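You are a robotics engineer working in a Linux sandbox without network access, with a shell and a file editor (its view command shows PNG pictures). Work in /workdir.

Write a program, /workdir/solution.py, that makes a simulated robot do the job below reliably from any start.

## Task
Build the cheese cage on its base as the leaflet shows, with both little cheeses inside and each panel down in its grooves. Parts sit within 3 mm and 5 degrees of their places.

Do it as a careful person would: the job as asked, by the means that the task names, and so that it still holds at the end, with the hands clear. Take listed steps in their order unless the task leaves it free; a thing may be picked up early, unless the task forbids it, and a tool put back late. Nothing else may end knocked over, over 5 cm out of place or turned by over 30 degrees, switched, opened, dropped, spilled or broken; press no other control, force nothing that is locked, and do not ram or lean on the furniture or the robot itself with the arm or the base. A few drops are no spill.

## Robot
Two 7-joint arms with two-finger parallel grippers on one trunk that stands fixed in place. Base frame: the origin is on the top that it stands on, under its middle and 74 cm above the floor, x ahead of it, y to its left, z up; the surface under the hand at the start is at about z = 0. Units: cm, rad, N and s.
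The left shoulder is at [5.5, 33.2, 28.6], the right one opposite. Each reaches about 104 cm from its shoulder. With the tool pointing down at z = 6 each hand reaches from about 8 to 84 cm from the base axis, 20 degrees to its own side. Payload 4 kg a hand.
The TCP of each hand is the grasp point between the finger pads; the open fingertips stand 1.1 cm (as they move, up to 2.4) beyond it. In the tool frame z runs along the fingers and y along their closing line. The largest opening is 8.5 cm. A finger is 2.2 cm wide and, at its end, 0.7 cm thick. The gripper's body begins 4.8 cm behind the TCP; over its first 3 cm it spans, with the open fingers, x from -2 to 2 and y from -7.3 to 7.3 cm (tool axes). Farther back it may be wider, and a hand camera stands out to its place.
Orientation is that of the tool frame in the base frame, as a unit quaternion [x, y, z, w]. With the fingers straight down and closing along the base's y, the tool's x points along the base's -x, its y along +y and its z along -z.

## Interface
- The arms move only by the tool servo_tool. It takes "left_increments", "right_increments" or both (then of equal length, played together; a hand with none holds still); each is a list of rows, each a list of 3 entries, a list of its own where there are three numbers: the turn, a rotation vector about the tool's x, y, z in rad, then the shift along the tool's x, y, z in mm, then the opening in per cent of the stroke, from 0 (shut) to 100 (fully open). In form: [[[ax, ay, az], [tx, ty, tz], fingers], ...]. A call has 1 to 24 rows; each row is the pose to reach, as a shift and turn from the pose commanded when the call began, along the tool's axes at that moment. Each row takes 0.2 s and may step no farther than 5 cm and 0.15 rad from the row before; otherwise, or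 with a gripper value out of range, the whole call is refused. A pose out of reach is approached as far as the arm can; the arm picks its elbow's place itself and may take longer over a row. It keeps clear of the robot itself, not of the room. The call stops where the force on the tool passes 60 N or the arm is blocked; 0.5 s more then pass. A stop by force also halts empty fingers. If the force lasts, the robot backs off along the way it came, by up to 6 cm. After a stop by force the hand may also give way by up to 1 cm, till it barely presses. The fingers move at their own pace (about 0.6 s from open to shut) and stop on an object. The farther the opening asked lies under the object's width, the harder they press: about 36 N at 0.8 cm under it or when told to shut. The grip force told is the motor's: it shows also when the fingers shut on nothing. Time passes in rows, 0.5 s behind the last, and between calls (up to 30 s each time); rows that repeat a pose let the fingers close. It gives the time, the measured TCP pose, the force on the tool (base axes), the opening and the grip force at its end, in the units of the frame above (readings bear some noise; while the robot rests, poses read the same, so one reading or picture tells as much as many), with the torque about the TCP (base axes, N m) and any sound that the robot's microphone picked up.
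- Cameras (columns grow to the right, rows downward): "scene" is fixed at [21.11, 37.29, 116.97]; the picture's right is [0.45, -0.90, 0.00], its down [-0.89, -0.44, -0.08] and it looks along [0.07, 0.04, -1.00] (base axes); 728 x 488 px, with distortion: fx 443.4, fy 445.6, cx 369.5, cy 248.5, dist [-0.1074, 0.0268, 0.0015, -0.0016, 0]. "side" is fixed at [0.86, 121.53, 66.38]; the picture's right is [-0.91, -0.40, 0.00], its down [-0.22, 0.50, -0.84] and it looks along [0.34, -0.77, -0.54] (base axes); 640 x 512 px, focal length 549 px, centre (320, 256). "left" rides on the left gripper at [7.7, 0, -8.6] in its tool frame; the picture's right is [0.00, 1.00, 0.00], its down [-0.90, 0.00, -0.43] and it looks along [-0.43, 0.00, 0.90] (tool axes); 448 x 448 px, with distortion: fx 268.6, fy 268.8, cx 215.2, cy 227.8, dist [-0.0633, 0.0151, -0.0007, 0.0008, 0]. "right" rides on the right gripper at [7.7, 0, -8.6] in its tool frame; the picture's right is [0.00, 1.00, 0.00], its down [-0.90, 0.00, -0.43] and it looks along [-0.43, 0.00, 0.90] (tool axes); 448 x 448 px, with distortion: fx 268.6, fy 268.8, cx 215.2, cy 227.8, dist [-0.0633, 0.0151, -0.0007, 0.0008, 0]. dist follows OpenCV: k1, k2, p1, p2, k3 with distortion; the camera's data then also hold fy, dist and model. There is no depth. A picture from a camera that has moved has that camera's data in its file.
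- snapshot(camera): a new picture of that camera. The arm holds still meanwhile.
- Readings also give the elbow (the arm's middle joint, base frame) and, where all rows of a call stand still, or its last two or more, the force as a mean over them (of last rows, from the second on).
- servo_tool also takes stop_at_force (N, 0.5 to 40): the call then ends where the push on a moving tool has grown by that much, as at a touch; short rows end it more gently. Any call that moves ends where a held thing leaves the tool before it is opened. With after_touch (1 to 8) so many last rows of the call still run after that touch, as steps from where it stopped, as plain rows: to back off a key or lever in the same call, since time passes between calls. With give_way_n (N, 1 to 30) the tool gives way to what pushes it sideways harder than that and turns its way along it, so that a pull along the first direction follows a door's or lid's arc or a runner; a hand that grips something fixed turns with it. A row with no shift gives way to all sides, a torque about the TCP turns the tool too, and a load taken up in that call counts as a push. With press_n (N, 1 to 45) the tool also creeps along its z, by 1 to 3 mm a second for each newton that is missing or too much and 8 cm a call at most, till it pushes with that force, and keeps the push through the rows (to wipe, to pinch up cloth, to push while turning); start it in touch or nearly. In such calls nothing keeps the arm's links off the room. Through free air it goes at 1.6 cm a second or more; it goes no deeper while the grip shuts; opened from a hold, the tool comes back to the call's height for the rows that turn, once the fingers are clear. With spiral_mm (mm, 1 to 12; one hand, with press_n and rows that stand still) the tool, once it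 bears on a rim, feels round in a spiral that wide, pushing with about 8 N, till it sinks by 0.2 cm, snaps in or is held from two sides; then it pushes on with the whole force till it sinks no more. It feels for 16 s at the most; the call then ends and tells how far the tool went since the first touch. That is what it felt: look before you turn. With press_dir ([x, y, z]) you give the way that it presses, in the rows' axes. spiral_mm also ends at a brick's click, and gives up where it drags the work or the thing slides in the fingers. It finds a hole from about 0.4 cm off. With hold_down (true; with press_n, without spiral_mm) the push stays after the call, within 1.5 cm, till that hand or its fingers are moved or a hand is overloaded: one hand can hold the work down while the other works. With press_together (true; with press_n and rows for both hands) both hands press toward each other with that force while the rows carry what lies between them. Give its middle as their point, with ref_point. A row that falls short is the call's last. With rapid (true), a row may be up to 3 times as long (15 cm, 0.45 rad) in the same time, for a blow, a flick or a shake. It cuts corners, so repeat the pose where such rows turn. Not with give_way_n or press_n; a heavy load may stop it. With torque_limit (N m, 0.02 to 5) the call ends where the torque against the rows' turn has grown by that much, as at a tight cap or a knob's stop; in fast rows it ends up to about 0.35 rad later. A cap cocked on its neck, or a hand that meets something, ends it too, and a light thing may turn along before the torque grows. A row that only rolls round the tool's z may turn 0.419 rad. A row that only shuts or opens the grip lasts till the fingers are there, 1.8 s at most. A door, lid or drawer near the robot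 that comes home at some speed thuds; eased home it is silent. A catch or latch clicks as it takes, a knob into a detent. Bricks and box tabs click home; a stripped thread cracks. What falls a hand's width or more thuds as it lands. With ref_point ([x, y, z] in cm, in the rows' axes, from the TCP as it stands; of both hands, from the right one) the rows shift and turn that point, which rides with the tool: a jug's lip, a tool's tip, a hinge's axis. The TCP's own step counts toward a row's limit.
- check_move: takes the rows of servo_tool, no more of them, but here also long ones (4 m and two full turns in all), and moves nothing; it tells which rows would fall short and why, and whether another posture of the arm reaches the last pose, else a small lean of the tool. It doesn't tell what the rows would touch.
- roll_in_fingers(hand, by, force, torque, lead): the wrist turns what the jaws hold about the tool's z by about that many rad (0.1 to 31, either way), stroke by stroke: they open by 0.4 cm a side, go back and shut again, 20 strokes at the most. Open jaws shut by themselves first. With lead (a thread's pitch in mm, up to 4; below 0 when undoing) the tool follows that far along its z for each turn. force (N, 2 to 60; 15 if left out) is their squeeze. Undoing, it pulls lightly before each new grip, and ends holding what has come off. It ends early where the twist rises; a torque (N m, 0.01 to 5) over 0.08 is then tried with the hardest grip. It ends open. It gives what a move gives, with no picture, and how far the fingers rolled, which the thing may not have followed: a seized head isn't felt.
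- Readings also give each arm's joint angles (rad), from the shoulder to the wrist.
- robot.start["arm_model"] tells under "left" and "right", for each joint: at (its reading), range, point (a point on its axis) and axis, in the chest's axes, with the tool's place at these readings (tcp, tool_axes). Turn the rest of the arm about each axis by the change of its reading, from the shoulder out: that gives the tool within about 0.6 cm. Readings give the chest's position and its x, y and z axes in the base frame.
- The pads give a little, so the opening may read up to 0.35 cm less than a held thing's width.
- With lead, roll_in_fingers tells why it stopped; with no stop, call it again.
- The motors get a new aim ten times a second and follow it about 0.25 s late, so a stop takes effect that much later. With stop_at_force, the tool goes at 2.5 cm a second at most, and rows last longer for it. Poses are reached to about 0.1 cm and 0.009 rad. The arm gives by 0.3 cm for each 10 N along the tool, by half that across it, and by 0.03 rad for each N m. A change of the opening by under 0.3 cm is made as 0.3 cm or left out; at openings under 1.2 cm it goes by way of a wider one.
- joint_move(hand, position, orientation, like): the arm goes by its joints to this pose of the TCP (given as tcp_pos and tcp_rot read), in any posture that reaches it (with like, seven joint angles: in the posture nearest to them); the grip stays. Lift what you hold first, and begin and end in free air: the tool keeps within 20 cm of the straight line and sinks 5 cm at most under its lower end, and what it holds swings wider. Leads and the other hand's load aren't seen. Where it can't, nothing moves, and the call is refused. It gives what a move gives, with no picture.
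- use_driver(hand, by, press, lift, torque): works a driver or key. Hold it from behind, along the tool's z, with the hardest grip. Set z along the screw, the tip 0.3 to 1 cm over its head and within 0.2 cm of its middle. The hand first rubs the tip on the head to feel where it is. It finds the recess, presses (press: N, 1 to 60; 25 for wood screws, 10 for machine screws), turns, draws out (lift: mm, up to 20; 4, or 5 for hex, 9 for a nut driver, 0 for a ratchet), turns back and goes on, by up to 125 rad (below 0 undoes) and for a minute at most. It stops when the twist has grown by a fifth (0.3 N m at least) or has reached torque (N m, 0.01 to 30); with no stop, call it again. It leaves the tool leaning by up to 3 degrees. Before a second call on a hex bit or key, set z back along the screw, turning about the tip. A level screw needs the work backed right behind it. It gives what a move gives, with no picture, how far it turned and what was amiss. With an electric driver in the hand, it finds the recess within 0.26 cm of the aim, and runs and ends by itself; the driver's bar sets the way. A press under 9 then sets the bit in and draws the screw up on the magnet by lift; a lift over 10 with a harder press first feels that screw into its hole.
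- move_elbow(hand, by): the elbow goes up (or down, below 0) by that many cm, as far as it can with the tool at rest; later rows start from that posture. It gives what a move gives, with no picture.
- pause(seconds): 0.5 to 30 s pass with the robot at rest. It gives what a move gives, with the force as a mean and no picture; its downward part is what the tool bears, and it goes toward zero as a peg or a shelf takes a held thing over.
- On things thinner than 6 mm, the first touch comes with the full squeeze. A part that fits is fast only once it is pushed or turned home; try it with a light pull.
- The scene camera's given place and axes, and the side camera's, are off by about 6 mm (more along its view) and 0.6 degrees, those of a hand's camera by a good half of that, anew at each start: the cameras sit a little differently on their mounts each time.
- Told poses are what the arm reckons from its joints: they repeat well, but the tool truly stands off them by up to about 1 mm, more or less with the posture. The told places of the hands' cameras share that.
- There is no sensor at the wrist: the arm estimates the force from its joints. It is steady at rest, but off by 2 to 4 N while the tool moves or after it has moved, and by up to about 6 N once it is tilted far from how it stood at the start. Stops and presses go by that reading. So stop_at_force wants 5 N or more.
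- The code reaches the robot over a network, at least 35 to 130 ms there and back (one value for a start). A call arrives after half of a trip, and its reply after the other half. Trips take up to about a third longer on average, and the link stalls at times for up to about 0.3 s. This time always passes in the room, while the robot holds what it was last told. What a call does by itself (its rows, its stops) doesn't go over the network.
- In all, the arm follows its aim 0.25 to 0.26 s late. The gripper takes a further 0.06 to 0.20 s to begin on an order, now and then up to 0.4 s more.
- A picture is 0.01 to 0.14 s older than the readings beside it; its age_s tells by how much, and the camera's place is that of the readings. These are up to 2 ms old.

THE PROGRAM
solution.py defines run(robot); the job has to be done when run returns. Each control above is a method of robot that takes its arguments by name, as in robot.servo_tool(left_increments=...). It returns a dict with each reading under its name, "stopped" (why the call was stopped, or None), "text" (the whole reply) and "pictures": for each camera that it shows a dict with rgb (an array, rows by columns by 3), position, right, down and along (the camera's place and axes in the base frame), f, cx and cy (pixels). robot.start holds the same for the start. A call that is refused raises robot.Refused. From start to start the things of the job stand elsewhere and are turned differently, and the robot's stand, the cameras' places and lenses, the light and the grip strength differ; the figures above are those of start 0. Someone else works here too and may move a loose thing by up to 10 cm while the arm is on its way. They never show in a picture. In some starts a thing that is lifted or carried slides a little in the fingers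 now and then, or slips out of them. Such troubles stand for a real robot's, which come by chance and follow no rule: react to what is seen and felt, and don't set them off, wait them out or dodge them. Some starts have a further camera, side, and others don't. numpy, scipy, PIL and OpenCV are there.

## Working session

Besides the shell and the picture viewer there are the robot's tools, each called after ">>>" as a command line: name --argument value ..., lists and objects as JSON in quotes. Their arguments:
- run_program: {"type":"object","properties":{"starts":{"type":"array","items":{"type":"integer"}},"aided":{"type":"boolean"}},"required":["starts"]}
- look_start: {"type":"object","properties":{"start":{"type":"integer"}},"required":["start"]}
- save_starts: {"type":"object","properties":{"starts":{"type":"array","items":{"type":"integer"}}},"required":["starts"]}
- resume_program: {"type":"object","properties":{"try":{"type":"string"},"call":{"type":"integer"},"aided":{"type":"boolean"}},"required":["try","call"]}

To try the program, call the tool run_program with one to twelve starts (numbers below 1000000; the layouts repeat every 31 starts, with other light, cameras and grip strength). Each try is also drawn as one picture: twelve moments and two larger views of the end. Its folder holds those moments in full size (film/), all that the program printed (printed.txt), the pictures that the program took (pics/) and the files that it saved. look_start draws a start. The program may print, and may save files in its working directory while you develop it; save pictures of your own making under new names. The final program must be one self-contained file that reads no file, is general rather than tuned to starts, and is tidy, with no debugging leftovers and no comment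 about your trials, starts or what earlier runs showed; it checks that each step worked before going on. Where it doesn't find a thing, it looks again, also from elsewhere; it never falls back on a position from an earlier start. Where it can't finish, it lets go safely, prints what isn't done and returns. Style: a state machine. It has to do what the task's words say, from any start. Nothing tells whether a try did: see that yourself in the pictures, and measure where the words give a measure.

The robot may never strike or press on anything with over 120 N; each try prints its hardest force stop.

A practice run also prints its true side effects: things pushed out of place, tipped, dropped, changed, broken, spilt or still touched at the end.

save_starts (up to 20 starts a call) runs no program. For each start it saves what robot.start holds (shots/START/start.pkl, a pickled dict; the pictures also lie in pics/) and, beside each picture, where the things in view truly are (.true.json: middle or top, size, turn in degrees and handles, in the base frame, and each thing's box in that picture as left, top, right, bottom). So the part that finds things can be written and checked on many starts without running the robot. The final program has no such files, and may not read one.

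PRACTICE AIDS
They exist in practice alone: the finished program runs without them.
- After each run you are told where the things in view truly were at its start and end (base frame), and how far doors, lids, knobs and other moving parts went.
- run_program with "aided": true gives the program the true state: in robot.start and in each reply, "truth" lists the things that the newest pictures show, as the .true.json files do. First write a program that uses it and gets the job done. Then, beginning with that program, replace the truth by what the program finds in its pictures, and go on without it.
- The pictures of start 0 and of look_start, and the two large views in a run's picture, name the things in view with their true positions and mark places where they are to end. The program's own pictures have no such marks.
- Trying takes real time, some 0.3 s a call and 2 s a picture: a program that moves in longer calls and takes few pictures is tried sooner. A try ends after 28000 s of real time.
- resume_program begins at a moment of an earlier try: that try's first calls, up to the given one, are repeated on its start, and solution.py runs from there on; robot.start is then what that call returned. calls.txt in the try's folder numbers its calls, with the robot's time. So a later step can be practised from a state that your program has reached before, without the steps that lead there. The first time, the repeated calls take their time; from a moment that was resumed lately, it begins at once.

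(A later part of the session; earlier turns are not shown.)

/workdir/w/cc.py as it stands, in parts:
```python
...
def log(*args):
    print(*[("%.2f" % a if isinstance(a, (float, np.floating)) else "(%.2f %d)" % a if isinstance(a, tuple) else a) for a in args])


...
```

>>> run_program --starts '[141,142,143,144,145,146,147,148,149,150]' --aided true

```text
start 141: the program ran to its end; ended at 431 s after 239 calls; force stops 0; side effects: none; picture: runs/017_start141/film.png
truly, at the start (base frame, cm): cheese cage base middle [45.1, 1.0, 1.6], turned 4.0 degrees; grooved post middle [17.3, -23.0, 6.6], turned -8.0 degrees; grooved post middle [23.2, -23.8, 6.6], turned -8.0 degrees; grooved post middle [29.2, -24.7, 6.6], turned -8.0 degrees; grooved post middle [35.1, -25.6, 6.6], turned -8.0 degrees; draining block middle [18.8, -5.8, 0.9], turned 22.0 degrees; little cheese middle [82.1, 2.3, 1.1], turned 22.0 degrees; little cheese middle [96.3, -3.5, 1.1], turned -109.0 degrees; long gauze panel middle [73.2, -6.0, 5.6], turned 88.0 degrees; long gauze panel middle [68.8, -5.9, 5.6], turned 88.0 degrees; short gauze panel middle [64.4, -5.7, 5.6], turned 88.0 degrees; short gauze panel middle [60.0, -5.5, 5.6], turned 88.0 degrees; cage roof middle [19.7, 14.3, 2.7], turned -20.0 degrees; leaflet middle [58.9, 25.8, 13.3], turned 0.0 degrees; post holder middle [26.2, -24.3, 1.2], turned -8.0 degrees; panel holder middle [66.6, -5.8, 1.1], turned 88.0 degrees
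truly, at the end (base frame, cm): cheese cage base middle [45.1, 1.0, 1.6], turned 4.0 degrees; grooved post middle [38.1, -5.0, 6.8], turned 4.0 degrees; grooved post middle [52.9, -4.0, 6.8], turned 94.0 degrees; grooved post middle [37.0, -9.6, 5.9], turned -49.0 degrees; grooved post middle [35.1, -25.6, 6.6], turned -8.0 degrees; draining block middle [45.2, 1.0, 3.5], turned 4.0 degrees; little cheese middle [47.9, 1.2, 4.9], turned 11.0 degrees; little cheese middle [42.3, 0.7, 4.9], turned -45.0 degrees; long gauze panel middle [72.9, -6.5, 5.5], turned 86.0 degrees; long gauze panel middle [69.4, -6.1, 5.5], turned 86.0 degrees; short gauze panel middle [64.6, -5.9, 5.6], turned 86.0 degrees; short gauze panel middle [59.9, -5.5, 5.6], turned 86.0 degrees; cage roof middle [19.7, 14.3, 2.7], turned -20.0 degrees; leaflet middle [15.0, 58.1, 13.3], turned 180.0 degrees
placed 5 misses 0 slips  cpu 35 | grasp: the fingers met something at the cheese: None | grasp: the fingers met something at the cheese: None | !! call 203 joint_move stopped (left hand): the held thing left the tool; the commanded pose is now the measur | !! call 203 heard: thud | carry: the left arm stopped (left hand): the held thing left the tool; the commanded pose is now the measured  | DROPPED post | ?? call 205 grooved post [37.0, -9.6, 5.9] -49.0 0 err [-1.17 -4.56 -0.84]

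start 142: the program ran to its end; ended at 360 s after 213 calls; force stops 0; side effects: cc post2 is still touched; picture: runs/017_start142/film.png
truly, at the start (base frame, cm): cheese cage base middle [25.7, 32.6, 1.6], turned 168.0 degrees; grooved post middle [19.6, 66.6, 6.6], turned -104.0 degrees; grooved post middle [18.1, 60.8, 6.6], turned -104.0 degrees; grooved post middle [16.6, 55.0, 6.6], turned -104.0 degrees; grooved post middle [15.1, 49.2, 6.6], turned -104.0 degrees; draining block middle [34.2, 54.3, 0.9], turned 85.0 degrees; little cheese middle [37.3, 7.7, 1.1], turned -72.0 degrees; little cheese middle [37.4, -15.7, 1.1], turned 156.0 degrees; long gauze panel middle [22.3, 2.3, 5.6], turned 0.0 degrees; long gauze panel middle [22.3, 6.7, 5.6], turned 0.0 degrees; short gauze panel middle [22.4, 11.1, 5.6], turned 0.0 degrees; short gauze panel middle [22.4, 15.5, 5.6], turned 0.0 degrees; cage roof middle [55.2, 62.0, 2.7], turned -18.0 degrees; post holder middle [17.3, 57.9, 1.2], turned -104.0 degrees; leaflet middle [59.6, 17.2, 13.3], turned -93.0 degrees; panel holder middle [22.3, 8.9, 1.1], turned 0.0 degrees
truly, at the end (base frame, cm): cheese cage base middle [25.7, 32.6, 1.6], turned 168.0 degrees; grooved post middle [31.9, 25.8, 6.8], turned 78.0 degrees; grooved post middle [34.1, 36.5, 6.8], turned 169.0 degrees; grooved post middle [16.6, 55.0, 21.4], turned -104.0 degrees; grooved post middle [19.5, 39.5, 6.8], turned -102.0 degrees; draining block middle [25.8, 32.6, 3.5], turned -11.0 degrees; little cheese middle [28.5, 32.1, 4.9], turned -113.0 degrees; little cheese middle [22.8, 33.2, 4.9], turned 82.0 degrees; long gauze panel middle [22.3, 2.3, 5.6], turned 0.0 degrees; long gauze panel middle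 [22.3, 6.7, 5.6], turned 0.0 degrees; short gauze panel middle [22.4, 11.1, 5.6], turned 0.0 degrees; short gauze panel middle [22.4, 15.5, 5.6], turned 0.0 degrees; cage roof middle [55.2, 62.0, 2.7], turned -18.0 degrees; post holder middle [17.3, 57.9, 1.2], turned -104.0 degrees
placed 6 misses 0 slips 0.33 cpu 36 | carry: the left arm can't get there: it found no way there; nothing moved | carry: the left arm can't get there: it found no way there; nothing moved | carry: the left arm can't get there: it found no way there; nothing moved | carry: the left arm can't get there: it found no way there; nothing moved

start 143: the program ran to its end; ended at 546 s after 337 calls; force stops 0; side effects: cc panel2 is still touched; picture: runs/017_start143/film.png
truly, at the start (base frame, cm): cheese cage base middle [26.5, 29.8, 1.6], turned -14.0 degrees; grooved post middle [22.8, 66.3, 6.6], turned -101.0 degrees; grooved post middle [21.7, 60.4, 6.6], turned -101.0 degrees; grooved post middle [20.6, 54.5, 6.6], turned -101.0 degrees; grooved post middle [19.5, 48.6, 6.6], turned -101.0 degrees; draining block middle [33.9, 63.5, 0.9], turned -99.0 degrees; little cheese middle [13.2, -9.3, 1.5], turned 12.0 degrees; little cheese middle [28.7, -15.1, 1.1], turned 67.0 degrees; long gauze panel middle [27.8, 1.9, 5.6], turned 0.0 degrees; long gauze panel middle [27.8, 6.3, 5.6], turned 0.0 degrees; short gauze panel middle [27.8, 10.7, 5.6], turned 0.0 degrees; short gauze panel middle [27.8, 15.1, 5.6], turned 0.0 degrees; cage roof middle [50.3, 58.5, 2.7], turned -112.0 degrees; leaflet middle [59.5, 16.8, 13.3], turned -70.0 degrees; panel holder middle [27.8, 8.5, 1.1], turned 0.0 degrees; post holder middle [21.1, 57.5, 1.2], turned -101.0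 degrees
truly, at the end (base frame, cm): cheese cage base middle [26.5, 29.9, 1.6], turned -14.0 degrees; grooved post middle [35.1, 33.4, 6.8], turned 167.0 degrees; grooved post middle [32.5, 22.8, 6.8], turned 76.0 degrees; grooved post middle [18.0, 26.3, 6.8], turned -14.0 degrees; grooved post middle [20.5, 37.0, 6.8], turned -104.0 degrees; draining block middle [26.6, 29.9, 3.5], turned 166.0 degrees; little cheese middle [23.8, 30.6, 4.9], turned 28.0 degrees; little cheese middle [29.4, 29.2, 4.9], turned 68.0 degrees; long gauze panel middle [25.3, 24.6, 7.6], turned -14.0 degrees; long gauze panel middle [27.8, 35.1, 7.6], turned -14.0 degrees; short gauze panel middle [27.9, 10.7, 20.4], turned 0.0 degrees; short gauze panel middle [33.8, 28.0, 7.6], turned 76.0 degrees; cage roof middle [50.3, 58.5, 2.7], turned -112.0 degrees; panel holder middle [27.8, 8.5, 1.1], turned 0.0 degrees; small beech board middle [13.7, -1.3, 0.4], turned -87.0 degrees; leaflet middle [59.5, 16.8, 13.3], turned -70.0 degrees
placed 10 misses 0 slips 0.85 0.44 0.53 cpu 47 | carry: the left hand can't reach there | carry: the left hand can't reach there | carry: the left hand can't reach there | carry: the left hand can't reach there

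start 144: the program ran to its end; ended at 587 s after 350 calls; force stops 0; side effects: none; picture: runs/017_start144/film.png
truly, at the start (base frame, cm): cheese cage base middle [44.2, 3.1, 1.6], turned -107.0 degrees; grooved post middle [18.4, -23.5, 6.6], turned 17.0 degrees; grooved post middle [24.1, -21.8, 6.6], turned 17.0 degrees; grooved post middle [29.9, -20.0, 6.6], turned 17.0 degrees; grooved post middle [35.6, -18.3, 6.6], turned 17.0 degrees; draining block middle [14.2, -6.5, 0.9], turned -32.0 degrees; little cheese middle [44.7, -27.2, 1.1], turned 67.0 degrees; little cheese middle [86.1, -1.0, 1.1], turned -136.0 degrees; long gauze panel middle [72.9, -17.0, 5.6], turned 89.0 degrees; long gauze panel middle [68.5, -17.0, 5.6], turned 89.0 degrees; short gauze panel middle [64.1, -16.9, 5.6], turned 89.0 degrees; short gauze panel middle [59.7, -16.9, 5.6], turned 89.0 degrees; cage roof middle [20.8, 10.4, 2.7], turned -5.0 degrees; leaflet middle [52.0, 31.7, 13.3], turned 1.0 degrees; panel holder middle [66.3, -17.0, 1.1], turned 89.0 degrees; post holder middle [27.0, -20.9, 1.2], turned 17.0 degrees
truly, at the end (base frame, cm): cheese cage base middle [44.2, 3.1, 1.6], turned -107.0 degrees; grooved post middle [41.1, 11.8, 6.8], turned -107.0 degrees; grooved post middle [47.2, -5.7, 6.8], turned 73.0 degrees; grooved post middle [51.6, 8.5, 6.8], turned 163.0 degrees; grooved post middle [36.7, -2.4, 6.8], turned -17.0 degrees; draining block middle [44.1, 3.0, 3.5], turned 73.0 degrees; little cheese middle [43.4, 0.4, 4.9], turned 50.0 degrees; little cheese middle [45.0, 5.7, 4.9], turned 118.0 degrees; long gauze panel middle [38.9, 4.7, 7.6], turned 73.0 degrees; long gauze panel middle [49.3, 1.4, 7.6],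 turned 73.0 degrees; short gauze panel middle [41.9, -4.0, 7.6], turned 163.0 degrees; short gauze panel middle [46.3, 10.2, 7.6], turned 163.0 degrees; cage roof middle [44.2, 3.0, 14.2], turned -107.0 degrees; leaflet middle [15.0, 58.1, 13.3], turned 180.0 degrees
placed 12 misses 0 slips 0.34 0.31 cpu 49 |

start 145: the program ran to its end; ended at 393 s after 223 calls; force stops 0; side effects: cc post3 is still touched; picture: runs/017_start145/film.png
truly, at the start (base frame, cm): cheese cage base middle [28.6, 48.2, 1.6], turned -178.0 degrees; grooved post middle [5.6, 74.3, 6.6], turned -90.0 degrees; grooved post middle [5.6, 68.3, 6.6], turned -90.0 degrees; grooved post middle [5.6, 62.3, 6.6], turned -90.0 degrees; grooved post middle [5.7, 56.3, 6.6], turned -90.0 degrees; draining block middle [30.1, 78.2, 0.9], turned -92.0 degrees; little cheese middle [44.7, 40.3, 1.1], turned -132.0 degrees; little cheese middle [40.9, 27.1, 1.1], turned -121.0 degrees; long gauze panel middle [23.0, 20.5, 5.6], turned 2.0 degrees; long gauze panel middle [22.8, 24.9, 5.6], turned 2.0 degrees; short gauze panel middle [22.6, 29.3, 5.6], turned 2.0 degrees; short gauze panel middle [22.5, 33.7, 5.6], turned 2.0 degrees; cage roof middle [50.0, 72.5, 2.7], turned 178.0 degrees; leaflet middle [60.2, 39.8, 13.3], turned -89.0 degrees; oak stave middle [26.3, -14.3, 5.2], turned -90.0 degrees; oak stave middle [21.5, -14.3, 5.2], turned -90.0 degrees
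truly, at the end (base frame, cm): cheese cage base middle [28.6, 48.2, 1.6], turned -178.0 degrees; grooved post middle [35.8, 54.0, 6.8], turned -177.0 degrees; grooved post middle [36.2, 43.1, 6.8], turned 92.0 degrees; grooved post middle [20.8, 53.3, 6.8], turned -88.0 degrees; grooved post middle [5.6, 56.3, 21.4], turned -90.0 degrees; draining block middle [28.5, 48.2, 3.5], turned -177.0 degrees; little cheese middle [25.7, 48.0, 4.9], turned 95.0 degrees; little cheese middle [31.4, 48.3, 4.9], turned -134.0 degrees; long gauze panel middle [23.0, 20.5, 5.6], turned 2.0 degrees; long gauze panel middle [22.8, 24.9, 5.6], turned 2.0 degrees; short gauze panel middle [22.6, 29.3, 5.6], turned 2.0 degrees; short gauze panel middle [22.5, 33.7, 5.6], turned 2.0 degrees; cage roof middle [50.0, 72.5, 2.7], turned 178.0 degrees; post holder middle [5.6, 65.3, 1.2], turned -90.0 degrees; panel holder middle [22.7, 27.1, 1.1], turned 2.0 degrees
placed 6 misses 0 slips  cpu 33 | carry: the left arm can't get there: it found no way there; nothing moved | carry: the left arm can't get there: it found no way there; nothing moved | carry: the left arm can't get there: it found no way there; nothing moved | carry: the left arm can't get there: it found no way there; nothing moved

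start 146: the program ran to its end; ended at 294 s after 182 calls; force stops 0; side effects: cc dish is still touched; picture: runs/017_start146/film.png
truly, at the start (base frame, cm): cheese cage base middle [44.0, -11.7, 1.6], turned -2.0 degrees; grooved post middle [6.4, -13.5, 6.6], turned -6.0 degrees; grooved post middle [12.4, -14.1, 6.6], turned -6.0 degrees; grooved post middle [18.3, -14.8, 6.6], turned -6.0 degrees; grooved post middle [24.3, -15.4, 6.6], turned -6.0 degrees; draining block middle [13.8, -2.7, 0.9], turned 172.0 degrees; little cheese middle [89.3, -21.0, 1.1], turned 50.0 degrees; little cheese middle [70.6, -22.8, 1.1], turned -17.0 degrees; long gauze panel middle [72.8, -3.7, 5.6], turned 100.0 degrees; long gauze panel middle [68.4, -4.5, 5.6], turned 100.0 degrees; short gauze panel middle [64.1, -5.2, 5.6], turned 100.0 degrees; short gauze panel middle [59.7, -5.9, 5.6], turned 100.0 degrees; cage roof middle [19.9, 17.4, 2.7], turned -9.0 degrees; leaflet middle [57.4, 27.9, 13.3], turned 9.0 degrees; panel holder middle [66.2, -4.8, 1.1], turned 100.0 degrees; small beech board middle [84.0, -11.0, 0.4], turned 0.0 degrees
truly, at the end (base frame, cm): cheese cage base middle [44.0, -11.7, 1.6], turned -2.0 degrees; grooved post middle [6.4, -13.5, 6.6], turned -6.0 degrees; grooved post middle [12.4, -14.1, 6.6], turned -6.0 degrees; grooved post middle [18.3, -14.8, 6.6], turned -6.0 degrees; grooved post middle [24.3, -15.4, 6.6], turned -6.0 degrees; draining block middle [49.8, -11.9, 4.0], turned 178.0 degrees; little cheese middle [89.3, -21.0, 1.1], turned 50.0 degrees; little cheese middle [70.6, -22.8, 1.1], turned -17.0 degrees; long gauze panel middle [72.8, -3.7, 5.6], turned 100.0 degrees; long gauze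 panel middle [68.4, -4.5, 5.6], turned 100.0 degrees; short gauze panel middle [64.1, -5.2, 5.6], turned 100.0 degrees; short gauze panel middle [59.7, -5.9, 5.6], turned 100.0 degrees; cage roof middle [19.9, 17.4, 2.7], turned -9.0 degrees; panel holder middle [66.2, -4.8, 1.1], turned 100.0 degrees; post holder middle [15.4, -14.4, 1.2], turned -6.0 degrees; leaflet middle [15.0, 58.1, 13.3], turned 180.0 degrees
placed 0 misses 16 slips  cpu 47 | ?? call 48 draining block [20.2, -2.8, 0.9] 172.0 0 err [ 6.38 -0.02  0.01] | insert: the draining block won't go down | insert: the draining block won't go down | insert: the draining block won't go down | insert: the draining block won't go down

start 147: the program ran to its end; ended at 764 s after 435 calls; force stops 0; side effects: none; picture: runs/017_start147/film.png
truly, at the start (base frame, cm): cheese cage base middle [44.6, -14.3, 1.6], turned -82.0 degrees; grooved post middle [10.1, -22.2, 6.6], turned 22.0 degrees; grooved post middle [15.6, -19.9, 6.6], turned 22.0 degrees; grooved post middle [21.2, -17.6, 6.6], turned 22.0 degrees; grooved post middle [26.7, -15.3, 6.6], turned 22.0 degrees; draining block middle [26.6, -3.1, 0.9], turned 5.0 degrees; little cheese middle [85.7, -24.7, 1.1], turned 84.0 degrees; little cheese middle [74.6, -2.0, 1.1], turned -84.0 degrees; long gauze panel middle [71.2, -17.4, 5.6], turned 87.0 degrees; long gauze panel middle [66.8, -17.2, 5.6], turned 87.0 degrees; short gauze panel middle [62.4, -17.0, 5.6], turned 87.0 degrees; short gauze panel middle [58.0, -16.8, 5.6], turned 87.0 degrees; cage roof middle [24.4, 16.3, 2.7], turned 25.0 degrees; leaflet middle [64.0, 15.4, 13.3], turned 8.0 degrees; panel holder middle [64.6, -17.1, 1.1], turned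 87.0 degrees; post holder middle [18.4, -18.7, 1.2], turned 22.0 degrees
truly, at the end (base frame, cm): cheese cage base middle [44.7, -14.3, 1.6], turned -82.0 degrees; grooved post middle [49.1, -6.2, 6.8], turned -172.0 degrees; grooved post middle [38.3, -7.6, 6.8], turned -83.0 degrees; grooved post middle [51.0, -21.0, 6.8], turned 98.0 degrees; grooved post middle [40.2, -22.4, 6.8], turned 8.0 degrees; draining block middle [44.6, -14.3, 3.5], turned -82.0 degrees; little cheese middle [44.3, -11.4, 4.9], turned 152.0 degrees; little cheese middle [45.1, -17.2, 4.9], turned -136.0 degrees; long gauze panel middle [39.2, -15.0, 7.6], turned 98.0 degrees; long gauze panel middle [50.0, -13.6, 7.6], turned 98.0 degrees; short gauze panel middle [43.7, -7.0, 7.6], turned -173.0 degrees; short gauze panel middle [45.6, -21.7, 7.6], turned 7.0 degrees; cage roof middle [44.6, -14.4, 14.2], turned -83.0 degrees; leaflet middle [15.0, 58.1, 13.3], turned 180.0 degrees
placed 12 misses 5 slips 0.44 0.38 0.35 0.32 cpu 55 |

start 148: the program ran to its end; ended at 738 s after 417 calls; force stops 0; side effects: cc panel1 is still touched; picture: runs/017_start148/film.png
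truly, at the start (base frame, cm): cheese cage base middle [33.7, 41.0, 1.6], turned -99.0 degrees; grooved post middle [10.4, 74.5, 6.6], turned -54.0 degrees; grooved post middle [13.9, 69.7, 6.6], turned -54.0 degrees; grooved post middle [17.5, 64.9, 6.6], turned -54.0 degrees; grooved post middle [21.1, 60.0, 6.6], turned -54.0 degrees; draining block middle [32.8, 69.2, 0.9], turned -71.0 degrees; little cheese middle [13.0, 7.8, 1.9], turned -154.0 degrees; little cheese middle [32.0, 3.6, 1.1], turned -93.0 degrees; long gauze panel middle [32.2, 12.6, 5.6], turned 5.0 degrees; long gauze panel middle [31.9, 17.0, 5.6], turned 5.0 degrees; short gauze panel middle [31.5, 21.4, 5.6], turned 5.0 degrees; short gauze panel middle [31.1, 25.8, 5.6], turned 5.0 degrees; cage roof middle [64.0, 60.0, 2.7], turned -91.0 degrees; post holder middle [15.7, 67.3, 1.2], turned -54.0 degrees; oak stave middle [31.3, -19.3, 5.2], turned -90.0 degrees; panel holder middle [31.7, 19.2, 1.1], turned 5.0 degrees
truly, at the end (base frame, cm): cheese cage base middle [33.9, 41.2, 1.6], turned -98.0 degrees; grooved post middle [38.3, 33.0, 6.8], turned 82.0 degrees; grooved post middle [27.5, 34.5, 6.8], turned -8.0 degrees; grooved post middle [40.5, 48.7, 6.9], turned 172.0 degrees; grooved post middle [29.5, 49.3, 6.8], turned -97.0 degrees; draining block middle [34.0, 41.1, 3.5], turned -98.0 degrees; little cheese middle [34.3, 44.0, 4.9], turned -103.0 degrees; little cheese middle [33.5, 38.3, 4.9], turned -26.0 degrees; long gauze panel middle [28.5, 41.9, 7.6], turned 82.0 degrees; long gauze panel middle [39.7, 42.8, 11.6], turned 82.0 degrees; short gauze panel middle [31.5, 21.4, 5.6], turned 5.0 degrees; short gauze panel middle [31.1, 25.8, 5.6], turned 5.0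 degrees; cage roof middle [64.0, 60.0, 2.7], turned -91.0 degrees; leaflet middle [56.2, 25.9, 13.3], turned -90.0 degrees; panel holder middle [31.7, 19.2, 1.1], turned 5.0 degrees; post holder middle [15.7, 67.3, 1.2], turned -54.0 degrees
placed 8 misses 16 slips 0.55 0.84 1.17 cpu 66 | insert: the long panel won't go down | insert: the long panel won't go down | insert: the long panel won't go down | insert: the long panel won't go down

start 149: the program ran to its end; ended at 390 s after 241 calls; force stops 0; side effects: cc cheese1 is still touched; picture: runs/017_start149/film.png
truly, at the start (base frame, cm): cheese cage base middle [43.5, -10.4, 1.6], turned -79.0 degrees; grooved post middle [11.2, -15.9, 6.6], turned 10.0 degrees; grooved post middle [17.1, -14.9, 6.6], turned 10.0 degrees; grooved post middle [23.0, -13.9, 6.6], turned 10.0 degrees; grooved post middle [28.9, -12.8, 6.6], turned 10.0 degrees; draining block middle [17.1, -4.1, 0.9], turned 1.0 degrees; little cheese middle [63.3, 3.6, 1.1], turned -151.0 degrees; little cheese middle [93.4, -17.5, 1.5], turned 172.0 degrees; long gauze panel middle [71.7, -19.0, 5.6], turned 72.0 degrees; long gauze panel middle [67.5, -17.6, 5.6], turned 72.0 degrees; short gauze panel middle [63.3, -16.3, 5.6], turned 72.0 degrees; short gauze panel middle [59.1, -15.0, 5.6], turned 72.0 degrees; cage roof middle [19.8, 15.2, 2.7], turned 29.0 degrees; leaflet middle [56.8, 29.1, 13.3], turned 10.0 degrees; post holder middle [20.1, -14.4, 1.2], turned 10.0 degrees; panel holder middle [65.4, -17.0, 1.1], turned 72.0 degrees
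truly, at the end (base frame, cm): cheese cage base middle [43.5, -10.4, 1.6], turned -79.0 degrees; grooved post middle [11.2, -15.9, 6.6], turned 10.0 degrees; grooved post middle [17.1, -14.9, 6.6], turned 10.0 degrees; grooved post middle [23.0, -13.9, 6.6], turned 10.0 degrees; grooved post middle [28.9, -12.8, 6.6], turned 10.0 degrees; draining block middle [43.5, -10.4, 3.5], turned -78.0 degrees; little cheese middle [42.9, -7.6, 4.9], turned 175.0 degrees; little cheese middle [44.0, -13.3, 5.1], turned -104.0 degrees; long gauze panel middle [71.7, -19.0, 5.6], turned 72.0 degrees; long gauze panel middle [67.5, -17.6, 5.6], turned 72.0 degrees; short gauze panel middle [63.3, -16.3, 5.6], turned 72.0 degrees; short gauze panel middle [59.1, -15.0, 5.6], turned 72.0 degrees; cage roof middle [19.8, 15.2, 2.7], turned 29.0 degrees; panel holder middle [65.4, -17.0, 1.1], turned 72.0 degrees; post holder middle [20.1, -14.4, 1.2], turned 10.0 degrees; leaflet middle [15.0, 58.1, 13.3], turned 180.0 degrees
placed 2 misses 16 slips 0.82 0.58 cpu 33 | insert: the cheese won't go down | insert: the cheese won't go down | insert: the cheese won't go down | insert: the cheese won't go down

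start 150: the program ran to its end; ended at 635 s after 374 calls; force stops 0; side effects: none; picture: runs/017_start150/film.png
truly, at the start (base frame, cm): cheese cage base middle [33.6, 38.2, 1.6], turned -172.0 degrees; grooved post middle [14.6, 72.1, 6.6], turned -89.0 degrees; grooved post middle [14.6, 66.1, 6.6], turned -89.0 degrees; grooved post middle [14.7, 60.1, 6.6], turned -89.0 degrees; grooved post middle [14.7, 54.1, 6.6], turned -89.0 degrees; draining block middle [29.7, 61.9, 0.9], turned -63.0 degrees; little cheese middle [24.0, 3.7, 1.6], turned -149.0 degrees; little cheese middle [44.0, 1.9, 1.1], turned -51.0 degrees; long gauze panel middle [23.5, 11.5, 5.6], turned 3.0 degrees; long gauze panel middle [23.3, 15.9, 5.6], turned 3.0 degrees; short gauze panel middle [23.0, 20.3, 5.6], turned 3.0 degrees; short gauze panel middle [22.8, 24.6, 5.6], turned 3.0 degrees; cage roof middle [51.6, 65.9, 2.7], turned -37.0 degrees; small beech board middle [28.4, 0.4, 0.4], turned -90.0 degrees; oak stave middle [31.3, -19.3, 5.2], turned -90.0 degrees; oak stave middle [26.5, -19.3, 5.2], turned -90.0 degrees
truly, at the end (base frame, cm): cheese cage base middle [33.6, 38.2, 1.6], turned -172.0 degrees; grooved post middle [27.0, 31.8, 6.8], turned 7.0 degrees; grooved post middle [40.4, 44.7, 6.8], turned -173.0 degrees; grooved post middle [25.5, 42.7, 6.8], turned -83.0 degrees; grooved post middle [41.8, 33.8, 6.8], turned 98.0 degrees; little cheese middle [30.8, 37.8, 4.9], turned -84.0 degrees; little cheese middle [36.5, 38.6, 4.9], turned 1.0 degrees; long gauze panel middle [33.0, 43.7, 7.6], turned 8.0 degrees; long gauze panel middle [34.5, 32.8, 7.6], turned 7.0 degrees; short gauze panel middle [41.1, 39.3, 7.6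], turned 97.0 degrees; short gauze panel middle [26.3, 37.3, 7.6], turned -82.0 degrees; cage roof middle [33.6, 38.2, 14.2], turned 7.0 degrees; post holder middle [14.6, 63.1, 1.2], turned -89.0 degrees
placed 12 misses 0 slips 0.38 cpu 53 |
```

```bash
cd /workdir/runs; sort -n ../w/mem.txt | tail -1; cat > ../w/lg.sh <<'E'
#!/bin/bash
# lg.sh RUN FROM_CALL TO_CALL
awk -v a=${2:-0} -v b=${3:-9999} '/^\[/{c=$NF} c>=a && c<=b && !/options/ {sub(/^ +/," "); sub(/ call /," "); printf "%s%s", (substr($0,1,1)=="[" && $0 !~ /^\[(release|verify|lift|grasp|insert)/) ? "\n" : " ", substr($0,1,150)} END{print ""}' /workdir/runs/$1/log.txt
E
chmod +x ../w/lg.sh; ../w/lg.sh 017_start141 60 210; echo; echo =====146; ../w/lg.sh 017_start146 36 75
```

```text
2349
 [release] draining block 60 [verify] draining block 63  verify (0.97 224) [ 0.08 -0.01  0.01 -0.   -0.   -0.  ] base (0.96 268) [ 0.05 -0.01 -0.  ] (0.97 224)
[choose] draining block 65  plan left cheese [81.95  2.3   1.05] -0 t0 cost 2.13 lean 0.40
[inspect] cheese 66  cheese 0.91 [82.06  2.35  1.19] 60 t1
[choose] cheese 71  plan left cheese [82.06  2.35  1.19] 60 t1 cost 2.29 lean 0.60
[approach] cheese 72  sight (0.85 83)  at [82.07  2.38  1.19] 60 t1 off 0.03 [grasp] cheese 77 grasp: the fingers met something at the cheese: None
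[recover] cheese 78
[choose] cheese 81  plan left cheese [82.07  2.38  1.19] 60 t1 cost 2.12 lean 0.60
[approach] cheese 82  sight (0.82 83)  at [82.09  2.37  1.19] 60 t1 off 0.02 [grasp] cheese 85 grasp: the fingers met something at the cheese: None
[recover] cheese 86
[choose] cheese 89  plan left cheese [82.09  2.37  1.19] 60 t1 cost 2.09 lean 0.60
[approach] cheese 90  sight (0.83 83)  at [82.1   2.4   1.19] 60 t1 off 0.02 [grasp] cheese 93  sight (0.90 128)  at [82.1   2.34  1.19] 60 t1 off 0.06  shut 4.44 [-1.5 -0.8  2.9] None [lift] cheese 99  lifted 4.44 [-0.6  0.3 -0.4] None  held 4.44 0.69 [ 0.04 -0.08  0.   -0.  ] slid 0.03
[carry] cheese 102
[align] cheese 104  held 4.44 0.71 [ 0.04 -0.08  0.01 -0.  ] slid 0.01  base (0.98 244) [-0.06  0.03  0.  ] [insert] cheese 106  down [ 0.03 -0.02  0.14] [-2.5  0.   3.7] True 4.44 [release] cheese 108 [verify] cheese 111  verify (0.93 77) [-0.03  0.    0.   -0.   -0.   -0.  ] base (0.98 261) [ 0.    0.05 -0.  ] (0.99 241) (0.93 77)
[choose] cheese 113  plan left cheese [96.18 -3.73  1.05] 0 t0 cost 8.24 lean 1.00
[inspect] cheese 114  cheese 0.89 [96.3  -3.47  1.24] 0 t0
[choose] cheese 118  plan left cheese [96.3  -3.47  1.24] 0 t0 cost 7.15 lean 1.00
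[approach] cheese 119  sight (0.93 71)  at [96.23 -3.49  1.24] 0 t0 off 0.08 [grasp] cheese 122  sight (0.95 121)  at [96.36 -3.51  1.24] 0 t0 off 0.14  shut 4.49 [-2.5  0.3  1.1] None [lift] cheese 127  lifted 4.49 [-1.5  0.7  0.1] None  held 4.49 0.76 [ 0.13 -0.03 -0.01 -0.  ] slid 0.09
[carry] cheese 130
[align] cheese 133  held 4.49 0.80 [ 0.14 -0.02 -0.01  0.  ] slid 0.02  base (0.94 396) [-0.02 -0.12  0.  ] [insert] cheese 135  down [-0.01  0.    0.16] [-1.4 -1.   0. ] True 4.49 [release] cheese 137 [verify] cheese 140  verify (0.81 76) [-0.01 -0.05  0.    0.   -0.   -0.  ] base (0.99 261) [-0.07 -0.03 -0.  ] (0.98 241) (0.84 77) (0.80 76)
[choose] cheese 142  plan left post [ 17.32 -23.11   6.54] -8 t0 cost 0.10 lean 0.00
[approach] post 143  sight (0.94 328)  part (0.88 92)  at [ 17.29 -22.95   6.54] -8 t0 off 0.16 [grasp] post 146  sight (0.95 429)  part (0.96 157)  at [ 17.27 -22.99   6.54] -8 t0 off 0.04  shut 2.59 [-0.8 -1.3  1.6] None [lift] post 150  lifted 2.59 [-1.7 -0.7 -1.1] None  held 2.59 1.00 [-0.01 -0.04 -0.   -0.  ] slid 0.05
[carry] post 153
[align] post 155  held 2.59 1.00 [-0.   -0.02  0.    0.  ] slid 0.05  base (0.89 696) [ 0.01  0.05 -0.  ] [insert] post 157  down [ 0.05 -0.04 -0.02] [1.5 1.2 2.3] True 2.59 [release] post 159 [verify] post 162  verify (0.94 103) [ 0.01 -0.07  0.    0.    0.   -0.  ] base (0.96 181) [-0.05  0.04 -0.  ] (0.90 153) (0.71 58) (0.83 55) (0.95 103)
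[choose] post 164  plan left post [ 23.22 -23.85   6.54] -8 t0 cost 0.15 lean 0.00
[approach] post 165  sight (0.94 363)  part (0.88 91)  at [ 23.22 -23.85   6.54] -8 t0 off 0.00 [grasp] post 168  sight (0.96 422)  part (0.96 156)  at [ 23.22 -23.87   6.54] -8 t0 off 0.03  shut 2.59 [-2.   0.1  0.2] None [lift] post 176  lifted 2.59 [-2.3 -1.3 -2.4] None  held 2.59 0.96 [-0.06 -0.02  0.01 -0.  ] slid 0.04
[carry] post 179
[align] post 181  held 2.59 0.98 [-0.07 -0.    0.01  0.  ] slid 0.02  base (0.90 800) [ 0.09 -0.06  0.  ] [insert] post 183  down [ 0.08 -0.03 -0.03] [-2.4  0.4  9.5] False 2.59 [release] post 186 [verify] post 189  verify (0.98 116) [-0.07 -0.01  0.01  0.   -0.    0.  ] base (0.97 202) [0.02 0.02 0.  ] (0.87 167) (0.83 54) (0.83 57) (0.92 114) (0.98 116)
[choose] post 191  plan left post [ 29.16 -24.72   6.54] -8 t0 cost 0.29 lean 0.00
[approach] post 192  sight (0.92 298)  part (0.90 92)  at [ 29.17 -24.73   6.54] -8 t0 off 0.02 [grasp] post 195  sight (0.92 415)  part (0.95 157)  at [ 29.2  -24.72   6.54] -8 t0 off 0.03  shut 2.59 [-0.8  0.2  1.4] None [lift] post 199  lifted 2.59 [-0.1 -0.3  1.5] None  held 2.59 0.97 [ 0.02 -0.03  0.   -0.  ] slid 0.05
[carry] post 202  !! 203 joint_move stopped (left hand): the held thing left the tool; the commanded pose is now the measured one  !! 203 heard: thud carry: the left arm stopped (left hand): the held thing left the tool; the commanded pose is now the measured one
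[recover] post 203 DROPPED post  ?? 205 grooved post [37.0, -9.6, 5.9] -49.0 0 err [-1.17 -4.56 -0.84] 

=====146

[choose]  37  plan right draining block [13.91 -2.69  0.9 ] 172 t0 cost 1.07 lean 0.15
[gauge] draining block 38  gauged (0.93 247) [0.1  0.11 0.  ]
[choose] draining block 41  plan right draining block [13.91 -2.69  0.9 ] 172 t0 cost 0.30 lean 0.15
[approach] draining block 42  sight (0.89 267)  at [13.82 -2.78  0.9 ] 172 t0 off 0.13 [grasp] draining block 45  ?? 48 draining block [20.2, -2.8, 0.9] 172.0 0 err [ 6.38 -0.02  0.01]   sight (0.51 374)  at [14.57 -2.04  0.9 ] 172 t0 off 1.06
[choose] draining block 49  plan right draining block [14.57 -2.04  0.9 ] 172 t0 cost 0.22 lean 0.15
[approach] draining block 50  sight (0.54 267)  at [14.55 -2.03  0.9 ] 172 t0 off 0.02 [grasp] draining block 53  sight (0.51 367)  at [14.55 -2.03  0.9 ] 172 t0 off 0.02  shut 5.79 [ 0.1 -0.2  0.9] None [lift] draining block 57  lifted 5.79 [ 1.3  0.3 -4.2] None  ?? 60 draining block [20.1, -2.8, 16.4] 172.0 0 err [ 5.63 -0.76  0.04] HELD  held 5.79 0.54 [-0.05  0.01  0.    0.  ] slid 0.03
[carry] draining block 60
[align] draining block 62  ?? 64 draining block [49.6, -12.0, 6.8] 178.0 0 err [ 5.7  -0.17  0.07] HELD  held 5.79 0.50 [-0.06  0.01  0.01  0.  ] slid 0.04  base (0.83 233) [-0.05 -0.1   0.  ] [insert] draining block 64  down [0.04 0.1  0.44] [ 1.1  0.7 -4. ] True 5.79
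[align] draining block 71  ?? 73 draining block [49.6, -11.9, 6.7] 178.0 1 err [ 5.66 -0.13 -0.1 ] HELD  held 5.79 0.49 [-0.05  0.    0.01  0.  ] slid 0.03  base (0.94 220) [0.01 0.02 0.  ] [insert] draining block 73  down [ 0.03 -0.01  0.55] [ 0.8 -2.2 -2.6] True 5.79
```

```bash
cd /workdir/runs; echo ====142; ../w/lg.sh 017_start142 190 215;  echo ====145; ../w/lg.sh 017_start145 200 225; echo ====143; ../w/lg.sh 017_start143 315 340; echo ====149; ../w/lg.sh 017_start149 95 165
```

```text
====142
 [release] post 193 [verify] post 196  verify (0.94 114) [-0.08 -0.01 -0.   -0.   -0.    0.  ] base (0.96 219) [-0.03 -0.02  0.  ] (0.97 116) (0.92 39) (0.94 36) (0.96 89) (0.94 115) (0.94
[choose] post 198  plan left post [16.56 54.95  6.54] -104 t0 cost 6.09 lean 0.75
[approach] post 199  sight (0.98 244)  part (0.95 68)  at [16.6  54.98  6.54] -104 t0 off 0.04 [grasp] post 202  sight (0.96 190)  part (0.94 63)  at [16.63 55.    6.54] -104 t0 off 0.04  shut 2.60 [1.3 1.1 0.6] None [lift] post 206  lifted 2.60 [-0.2  1.4 -1. ] None  held 2.60 0.98 [ 0.01 -0.07  0.   -0.  ] slid 0.05
[carry] post 209 carry: the left arm can't get there: it found no way there; nothing moved
[recover] post 210
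[carry] post 210 carry: the left arm can't get there: it found no way there; nothing moved
[recover] post 211
[carry] post 211 carry: the left arm can't get there: it found no way there; nothing moved
[recover] post 212
[carry] post 212 carry: the left arm can't get there: it found no way there; nothing moved
====145
 [release] post 201 [verify] post 204  verify (0.87 116) [-0.01 -0.01  0.    0.    0.   -0.  ] base (0.89 143) [-0.04 -0.03 -0.  ] (0.95 183) (0.71 59) (0.84 51) (0.79 52) (0.87 75) (0.87 
[choose] post 206  plan left post [ 5.68 56.29  6.54] -90 t0 cost 1.81 lean 0.60
[approach] post 207  sight (0.95 240)  part (0.88 67)  at [ 5.68 56.25  6.54] -90 t0 off 0.04 [grasp] post 210  sight (0.97 183)  part (0.94 65)  at [ 5.64 56.26  6.54] -89 t0 off 0.05  shut 2.58 [-0.1 -1.4  1.5] None [lift] post 215  lifted 2.58 [-0.4  0.2 -2.2] None  held 2.58 0.96 [0.12 0.13 0.   0.  ] slid 0.07
[carry] post 218 carry: the left arm can't get there: it found no way there; nothing moved
[recover] post 219
[carry] post 220 carry: the left arm can't get there: it found no way there; nothing moved
[recover] post 221
[carry] post 221 carry: the left arm can't get there: it found no way there; nothing moved
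[recover] post 222
[carry] post 222 carry: the left arm can't get there: it found no way there; nothing moved
====143
 [release] short panel 318 [verify] short panel 321  verify (1.00 64) [-0.   -0.02 -0.    0.    0.   -0.  ] base (0.89 180) [ 0.06 -0.   -0.  ] (0.89 77) (0.87 30) (0.94 34) (0.90 90) (0.88 87) (0.87 87
[choose] short panel 323  plan left short panel [27.82 10.74  5.6 ] 0 t0 cost 4.12 lean 0.60
[approach] short panel 324  sight (0.97 213)  part (0.98 73)  at [27.92 10.68  5.6 ] -0 t0 off 0.15 [grasp] short panel 329  sight (0.92 233)  part (0.88 106)  at [27.92 10.71  5.6 ] 0 t0 off 0.07  shut 0.59 [-2.9 -0.2  1.4] None [lift] short panel 334  lifted 0.59 [-1.6  0.1 -1.6] None  held 0.59 0.90 [ 0.03 -0.1   0.01 -0.  ] slid 0.18
[carry] short panel 337 carry: the left hand can't reach there
[recover] short panel 337
[carry] short panel 337 carry: the left hand can't reach there
[recover] short panel 337
[carry] short panel 337 carry: the left hand can't reach there
[recover] short panel 337
[carry] short panel 337 carry: the left hand can't reach there
====149
 [verify] cheese 97  verify (0.81 75) [ 0.04 -0.05  0.    0.   -0.   -0.  ] base (0.96 265) [-0.05  0.03 -0.  ] (0.99 233) (0.81 75)
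[choose] cheese 99  plan right cheese [ 93.61 -17.23   1.05] -0 t0 cost 6.35 lean 1.00
[inspect] cheese 100  cheese 0.73 [ 93.39 -17.24   1.6 ] 118 t13
[choose] cheese 107  plan right cheese [ 93.39 -17.24   1.6 ] 118 t13 cost 5.96 lean 1.20
[approach] cheese 108  sight (0.81 65)  at [ 93.41 -17.25   1.6 ] 118 t13 off 0.03 [grasp] cheese 113  sight (0.80 110)  at [ 93.4  -17.24   1.6 ] 118 t13 off 0.02  shut 4.48 [ 1.3 -0.2 -1.4] None [lift] cheese 117  lifted 4.48 [ 1.5  0.9 -2.5] None  held 4.48 0.70 [ 0.04 -0.05 -0.01  0.  ] slid 0.09
[carry] cheese 120
[align] cheese 124  held 4.45 0.74 [0.07 0.02 0.29 0.  ] slid 0.82  base (0.88 321) [ 0.12 -0.03  0.01]  held 4.45 0.77 [0.12 0.08 0.29 0.  ] slid 0.10  base (0.93 377) [-0.03  0.03 -0.  ] [insert] cheese 128  down [0.   0.03 0.59] [ 0.5 -0.8 -0.4] True 4.45
[align] cheese 131  held 4.45 0.78 [ 0.13  0.1   0.29 -0.  ] slid 0.03  base (0.93 377) [0.02 0.01 0.  ] [insert] cheese 133  down [ 0.02 -0.02  0.57] [ 0.  -0.4  0.5] True 4.45
[align] cheese 136  held 4.45 0.73 [0.55 0.5  0.29 0.  ] slid 0.58  base (0.93 383) [-0.03 -0.03 -0.  ] [insert] cheese 138  down [ 0.01 -0.03  0.32] [0.3 0.3 0. ] True 4.45
[align] cheese 142  held 4.45 0.70 [0.51 0.46 0.29 0.  ] slid 0.06  base (0.93 385) [-0.01  0.02  0.  ] [insert] cheese 144  down [-0.01  0.01  0.38] [-0.2 -1.2 -1. ] True 4.45
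[align] cheese 147  held 4.45 0.73 [0.47 0.4  0.28 0.  ] slid 0.08  base (0.93 398) [ 0.02  0.01 -0.  ] [insert] cheese 149  down [0.04 0.09 0.36] [ 0.5 -0.2 -1. ] True 4.45
[align] cheese 156  held 4.45 0.77 [0.44 0.3  0.29 0.  ] slid 0.12  base (0.93 402) [-0.02 -0.    0.  ] [insert] cheese 158  down [ 0.04 -0.01  0.45] [ 0.8 -0.5 -0.6] True 4.45
[align] cheese 165  held 4.45 0.79 [0.42 0.25 0.29 0.  ] slid 0.05  base (0.94 381) [0.03 0.02 0.  ]
```

```bash
cd /workdir/runs; echo ====148; ../w/lg.sh 017_start148 255 345 | cut -c1-620;  echo ====147; grep -n "down\|witness\|plan" 017_start147/log.txt | cut -d: -f2- | cut -c1-100
```

```text
====148

[witness] long panel 260  witness (0.76 79) [ 0.18 -0.06 -0.33 -0.    0.04 -0.  ]
[align] long panel 266  held 0.59 0.88 [-0.12 -0.16  0.06 -0.  ] slid 0.84  base (0.90 713) [ 0.    0.01 -0.  ]  held 0.59 0.86 [-0.11 -0.17  0.06 -0.  ] slid 0.01  base (0.90 720) [ 0.02 -0.04  0.  ] [insert] long panel 270  down [ 0.04 -0.02  9.82] [2.2 1.3 0.7] True 0.59
[align] long panel 275  held 0.59 0.86 [-0.11 -0.19  0.06 -0.  ] slid 0.07  base (0.90 726) [-0.04  0.02  0.  ] [insert] long panel 277  down [0.06 0.08 9.86] [0.3 1.7 1.5] True 0.59
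[align] long panel 281  held 0.59 0.87 [-0.11 -0.2   0.06 -0.  ] slid 0.01  base (0.90 725) [ 0.01  0.05 -0.  ] [insert] long panel 283  down [0.09 0.03 9.82] [ 1.2  0.3 -1.5] True 0.59
[witness] long panel 289  witness (0.82 77) [ 0.26 -0.    0.27  0.   -0.09 -0.  ]
[align] long panel 295  held 0.59 0.88 [-0.1  -0.3   0.05 -0.  ] slid 1.17  base (0.91 695) [ 0.   -0.05  0.  ]  ?? 299 long gauze panel [39.0, 40.3, 20.0] 81.0 4 err [-0.03  0.24 -0.36] HELD  held 0.59 0.87 [-0.09 -0.37  0.06  0.  ] slid 0.17  base (0.90 724) [-0.   -0.01 -0.  ] [insert] long panel 299  down [-0.01  0.06  9.92] [ 1.7  1.6 -0.2] True 0.59
[align] long panel 303  ?? 305 long gauze panel [39.1, 40.4, 20.0] 81.0 4 err [ 0.03  0.28 -0.37] HELD  held 0.59 0.86 [-0.09 -0.39  0.06  0.  ] slid 0.05  base (0.90 732) [ 0.03 -0.01  0.  ] [insert] long panel 305  down [ 0.06 -0.02  9.82] [-0.1  0.7  0.9] True 0.59
[align] long panel 308  ?? 310 long gauze panel [39.1, 40.5, 19.9] 81.0 5 err [-0.    0.4  -0.42] HELD  held 0.59 0.84 [-0.07 -0.4   0.06  0.  ] slid 0.05  base (0.92 731) [ 0.02  0.02 -0.  ] [insert] long panel 310  ?? 317 long gauze panel [39.2, 40.7, 16.8] 81.0 7 err [ 0.06  0.51 -0.36] HELD  held 0.59 0.71 [-0.05 -0.41  0.06  0.  ] slid 0.02  down [ 0.02 -0.02  1.76] [-0.1 -1.7  3.8] True 0.59
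[witness] long panel 319  ?? 323 long gauze panel [39.4, 42.3, 21.7] 80.0 54 err [0.38 2.03 1.4 ] HELD  witness (0.44 113) [-0.53  0.06  0.04 -0.   -0.36 -0.  ]
[align] long panel 326  ?? 328 long gauze panel [39.3, 42.5, 21.7] 81.0 52 err [0.25 2.12 1.47] HELD  held 0.59 0.64 [-0.03 -0.45  0.06  0.  ] slid 0.07  base (0.89 748) [ 0.11 -0.09  0.01] [insert] long panel 328  ?? 332 long gauze panel [39.5, 42.4, 18.1] 81.0 53 err [0.3  2.06 1.39] HELD  held 0.59 0.72 [ 0.04 -0.46  0.07 -0.  ] slid 0.17  down [ 0.02 -0.2   3.67] [1.2 0.4 1.7] True 0.59
[align] long panel 334  ?? 336 long gauze panel [39.5, 42.5, 21.8] 82.0 54 err [0.26 2.16 1.48] HELD  held 0.59 0.59 [ 0.07 -0.47  0.09 -0.  ] slid 0.23  base (0.90 747) [-0.07 -0.02  0.  ] [insert] long panel 336  ?? 343 long gauze panel [39.5, 42.7, 18.3] 81.0 55 err [0.27 2.3  1.54] HELD  held 0.59 0.61 [ 0.05 -0.5   0.09 -0.  ] slid 0.05  down [ 0.04 -0.05  3.57] [ 1.4 -0.9  0.9] True 0.59
[align] long panel 345  ?? 347 long gauze panel [39.5, 42.6, 21.8] 82.0 55 err [0.26 2.26 1.51] HELD  held 0.59 0.63 [ 0.06 -0.51  0.11 -0.  ] slid 0.25  base (0.92 753) [-0.04  0.04 -0.  ]
====147
  plan right draining block [26.76 -3.    0.9 ] 5 t0 cost 1.07 lean 0.15
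  plan right draining block [26.76 -3.    0.9 ] 5 t0 cost 0.29 lean 0.15
  down [ 0.05  0.01 -0.08] [ 1.5 -0.8 -0.6] True 5.81
  plan right cheese [ 85.7  -25.02   1.05] 0 t0 cost 0.85 lean 0.40
  plan right cheese [ 85.69 -24.9    0.84] 60 t1 cost 0.42 lean 0.40
  down [ 0.15  0.01 -0.07] [ 0.  -1.7  3.8] True 4.48
  plan right cheese [74.88 -2.15  1.05] -0 t0 cost 0.90 lean 0.40
  plan right cheese [74.64 -2.18  0.95] -0 t1 cost 0.48 lean 0.40
  down [-0.03  0.02 -0.07] [-1.2 -0.5  0.8] True 4.51
  plan right post [ 26.84 -15.22   6.54] 22 t0 cost 0.18 lean 0.15
  down [ 0.07  0.01 -0.07] [ 1.9 -1.3  1.9] True 2.59
  plan right post [ 21.23 -17.63   6.54] 22 t0 cost 0.37 lean 0.30
  down [ 0.05  0.   -0.09] [-3.1 -1.3 11.1] False 2.59
  plan right post [ 15.65 -19.89   6.54] 22 t0 cost 0.93 lean 0.45
  down [ 0.03  0.04 -0.18] [-0.8 -2.2  9.7] False 2.59
  plan left post [ 10.11 -22.16   6.54] 22 t0 cost 1.69 lean 0.15
  plan left post [ 10.11 -22.16   6.54] 22 t0 cost 0.95 lean 0.30
  down [-0.01  0.05  0.03] [-2.2 -1.  -0.7] True 2.59
  plan right long panel [ 67.1  -17.34   5.6 ] 88 t0 cost 1.10 lean 0.15
  plan right long panel [ 67.1  -17.34   5.6 ] 88 t0 cost 0.38 lean 0.15
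  down [0.1  0.42 5.97] [-0.8 -2.9  0.9] True 0.59
[witness] long panel call 267
  witness (0.94 122) [ 0.6   0.04 -0.04 -0.   -0.54 -0.  ]
  down [-0.05 -0.01 10.28] [-0.4 -1.2  2.6] True 0.59
  down [ 0.05  0.1  10.31] [ 0.8 -3.3  3.7] True 0.59
  down [ 0.02  0.07 10.31] [-0.5 -1.8  3.4] True 0.59
[witness] long panel call 291
  witness (0.96 123) [0.42 0.06 0.55 0.   0.01 0.  ]
  down [ 0.12 -0.04  0.04] [0.1 0.7 3.1] True 0.59
  plan right long panel [ 71.14 -17.55   5.6 ] 87 t0 cost 0.36 lean 0.30
  down [0.01 0.07 0.21] [ 0.8 -1.   4.3] True 0.59
  plan right short panel [ 58.14 -16.9    5.6 ] 87 t0 cost 0.30 lean 0.00
  down [-0.02  0.   -0.06] [-0.1 -0.7  2.8] True 0.59
  plan right short panel [ 62.4  -17.11   5.6 ] 87 t0 cost 0.21 lean 0.00
  down [0.53 0.1  7.83] [ 1.3 -1.6  2.3] True 0.59
[witness] short panel call 389
  witness (0.74 123) [ 0.34 -0.01 -0.09  0.   -0.41 -0.  ]
  down [-0.03 -0.01 -0.11] [-0.9 -0.2  1.8] True 0.59
  plan right roof [24.54 16.29  2.65] 25 t0 cost 0.17 lean 0.00
  down [ 0.02 -0.02 -0.14] [-0.1 -1.8  2.7] True 2.59
```

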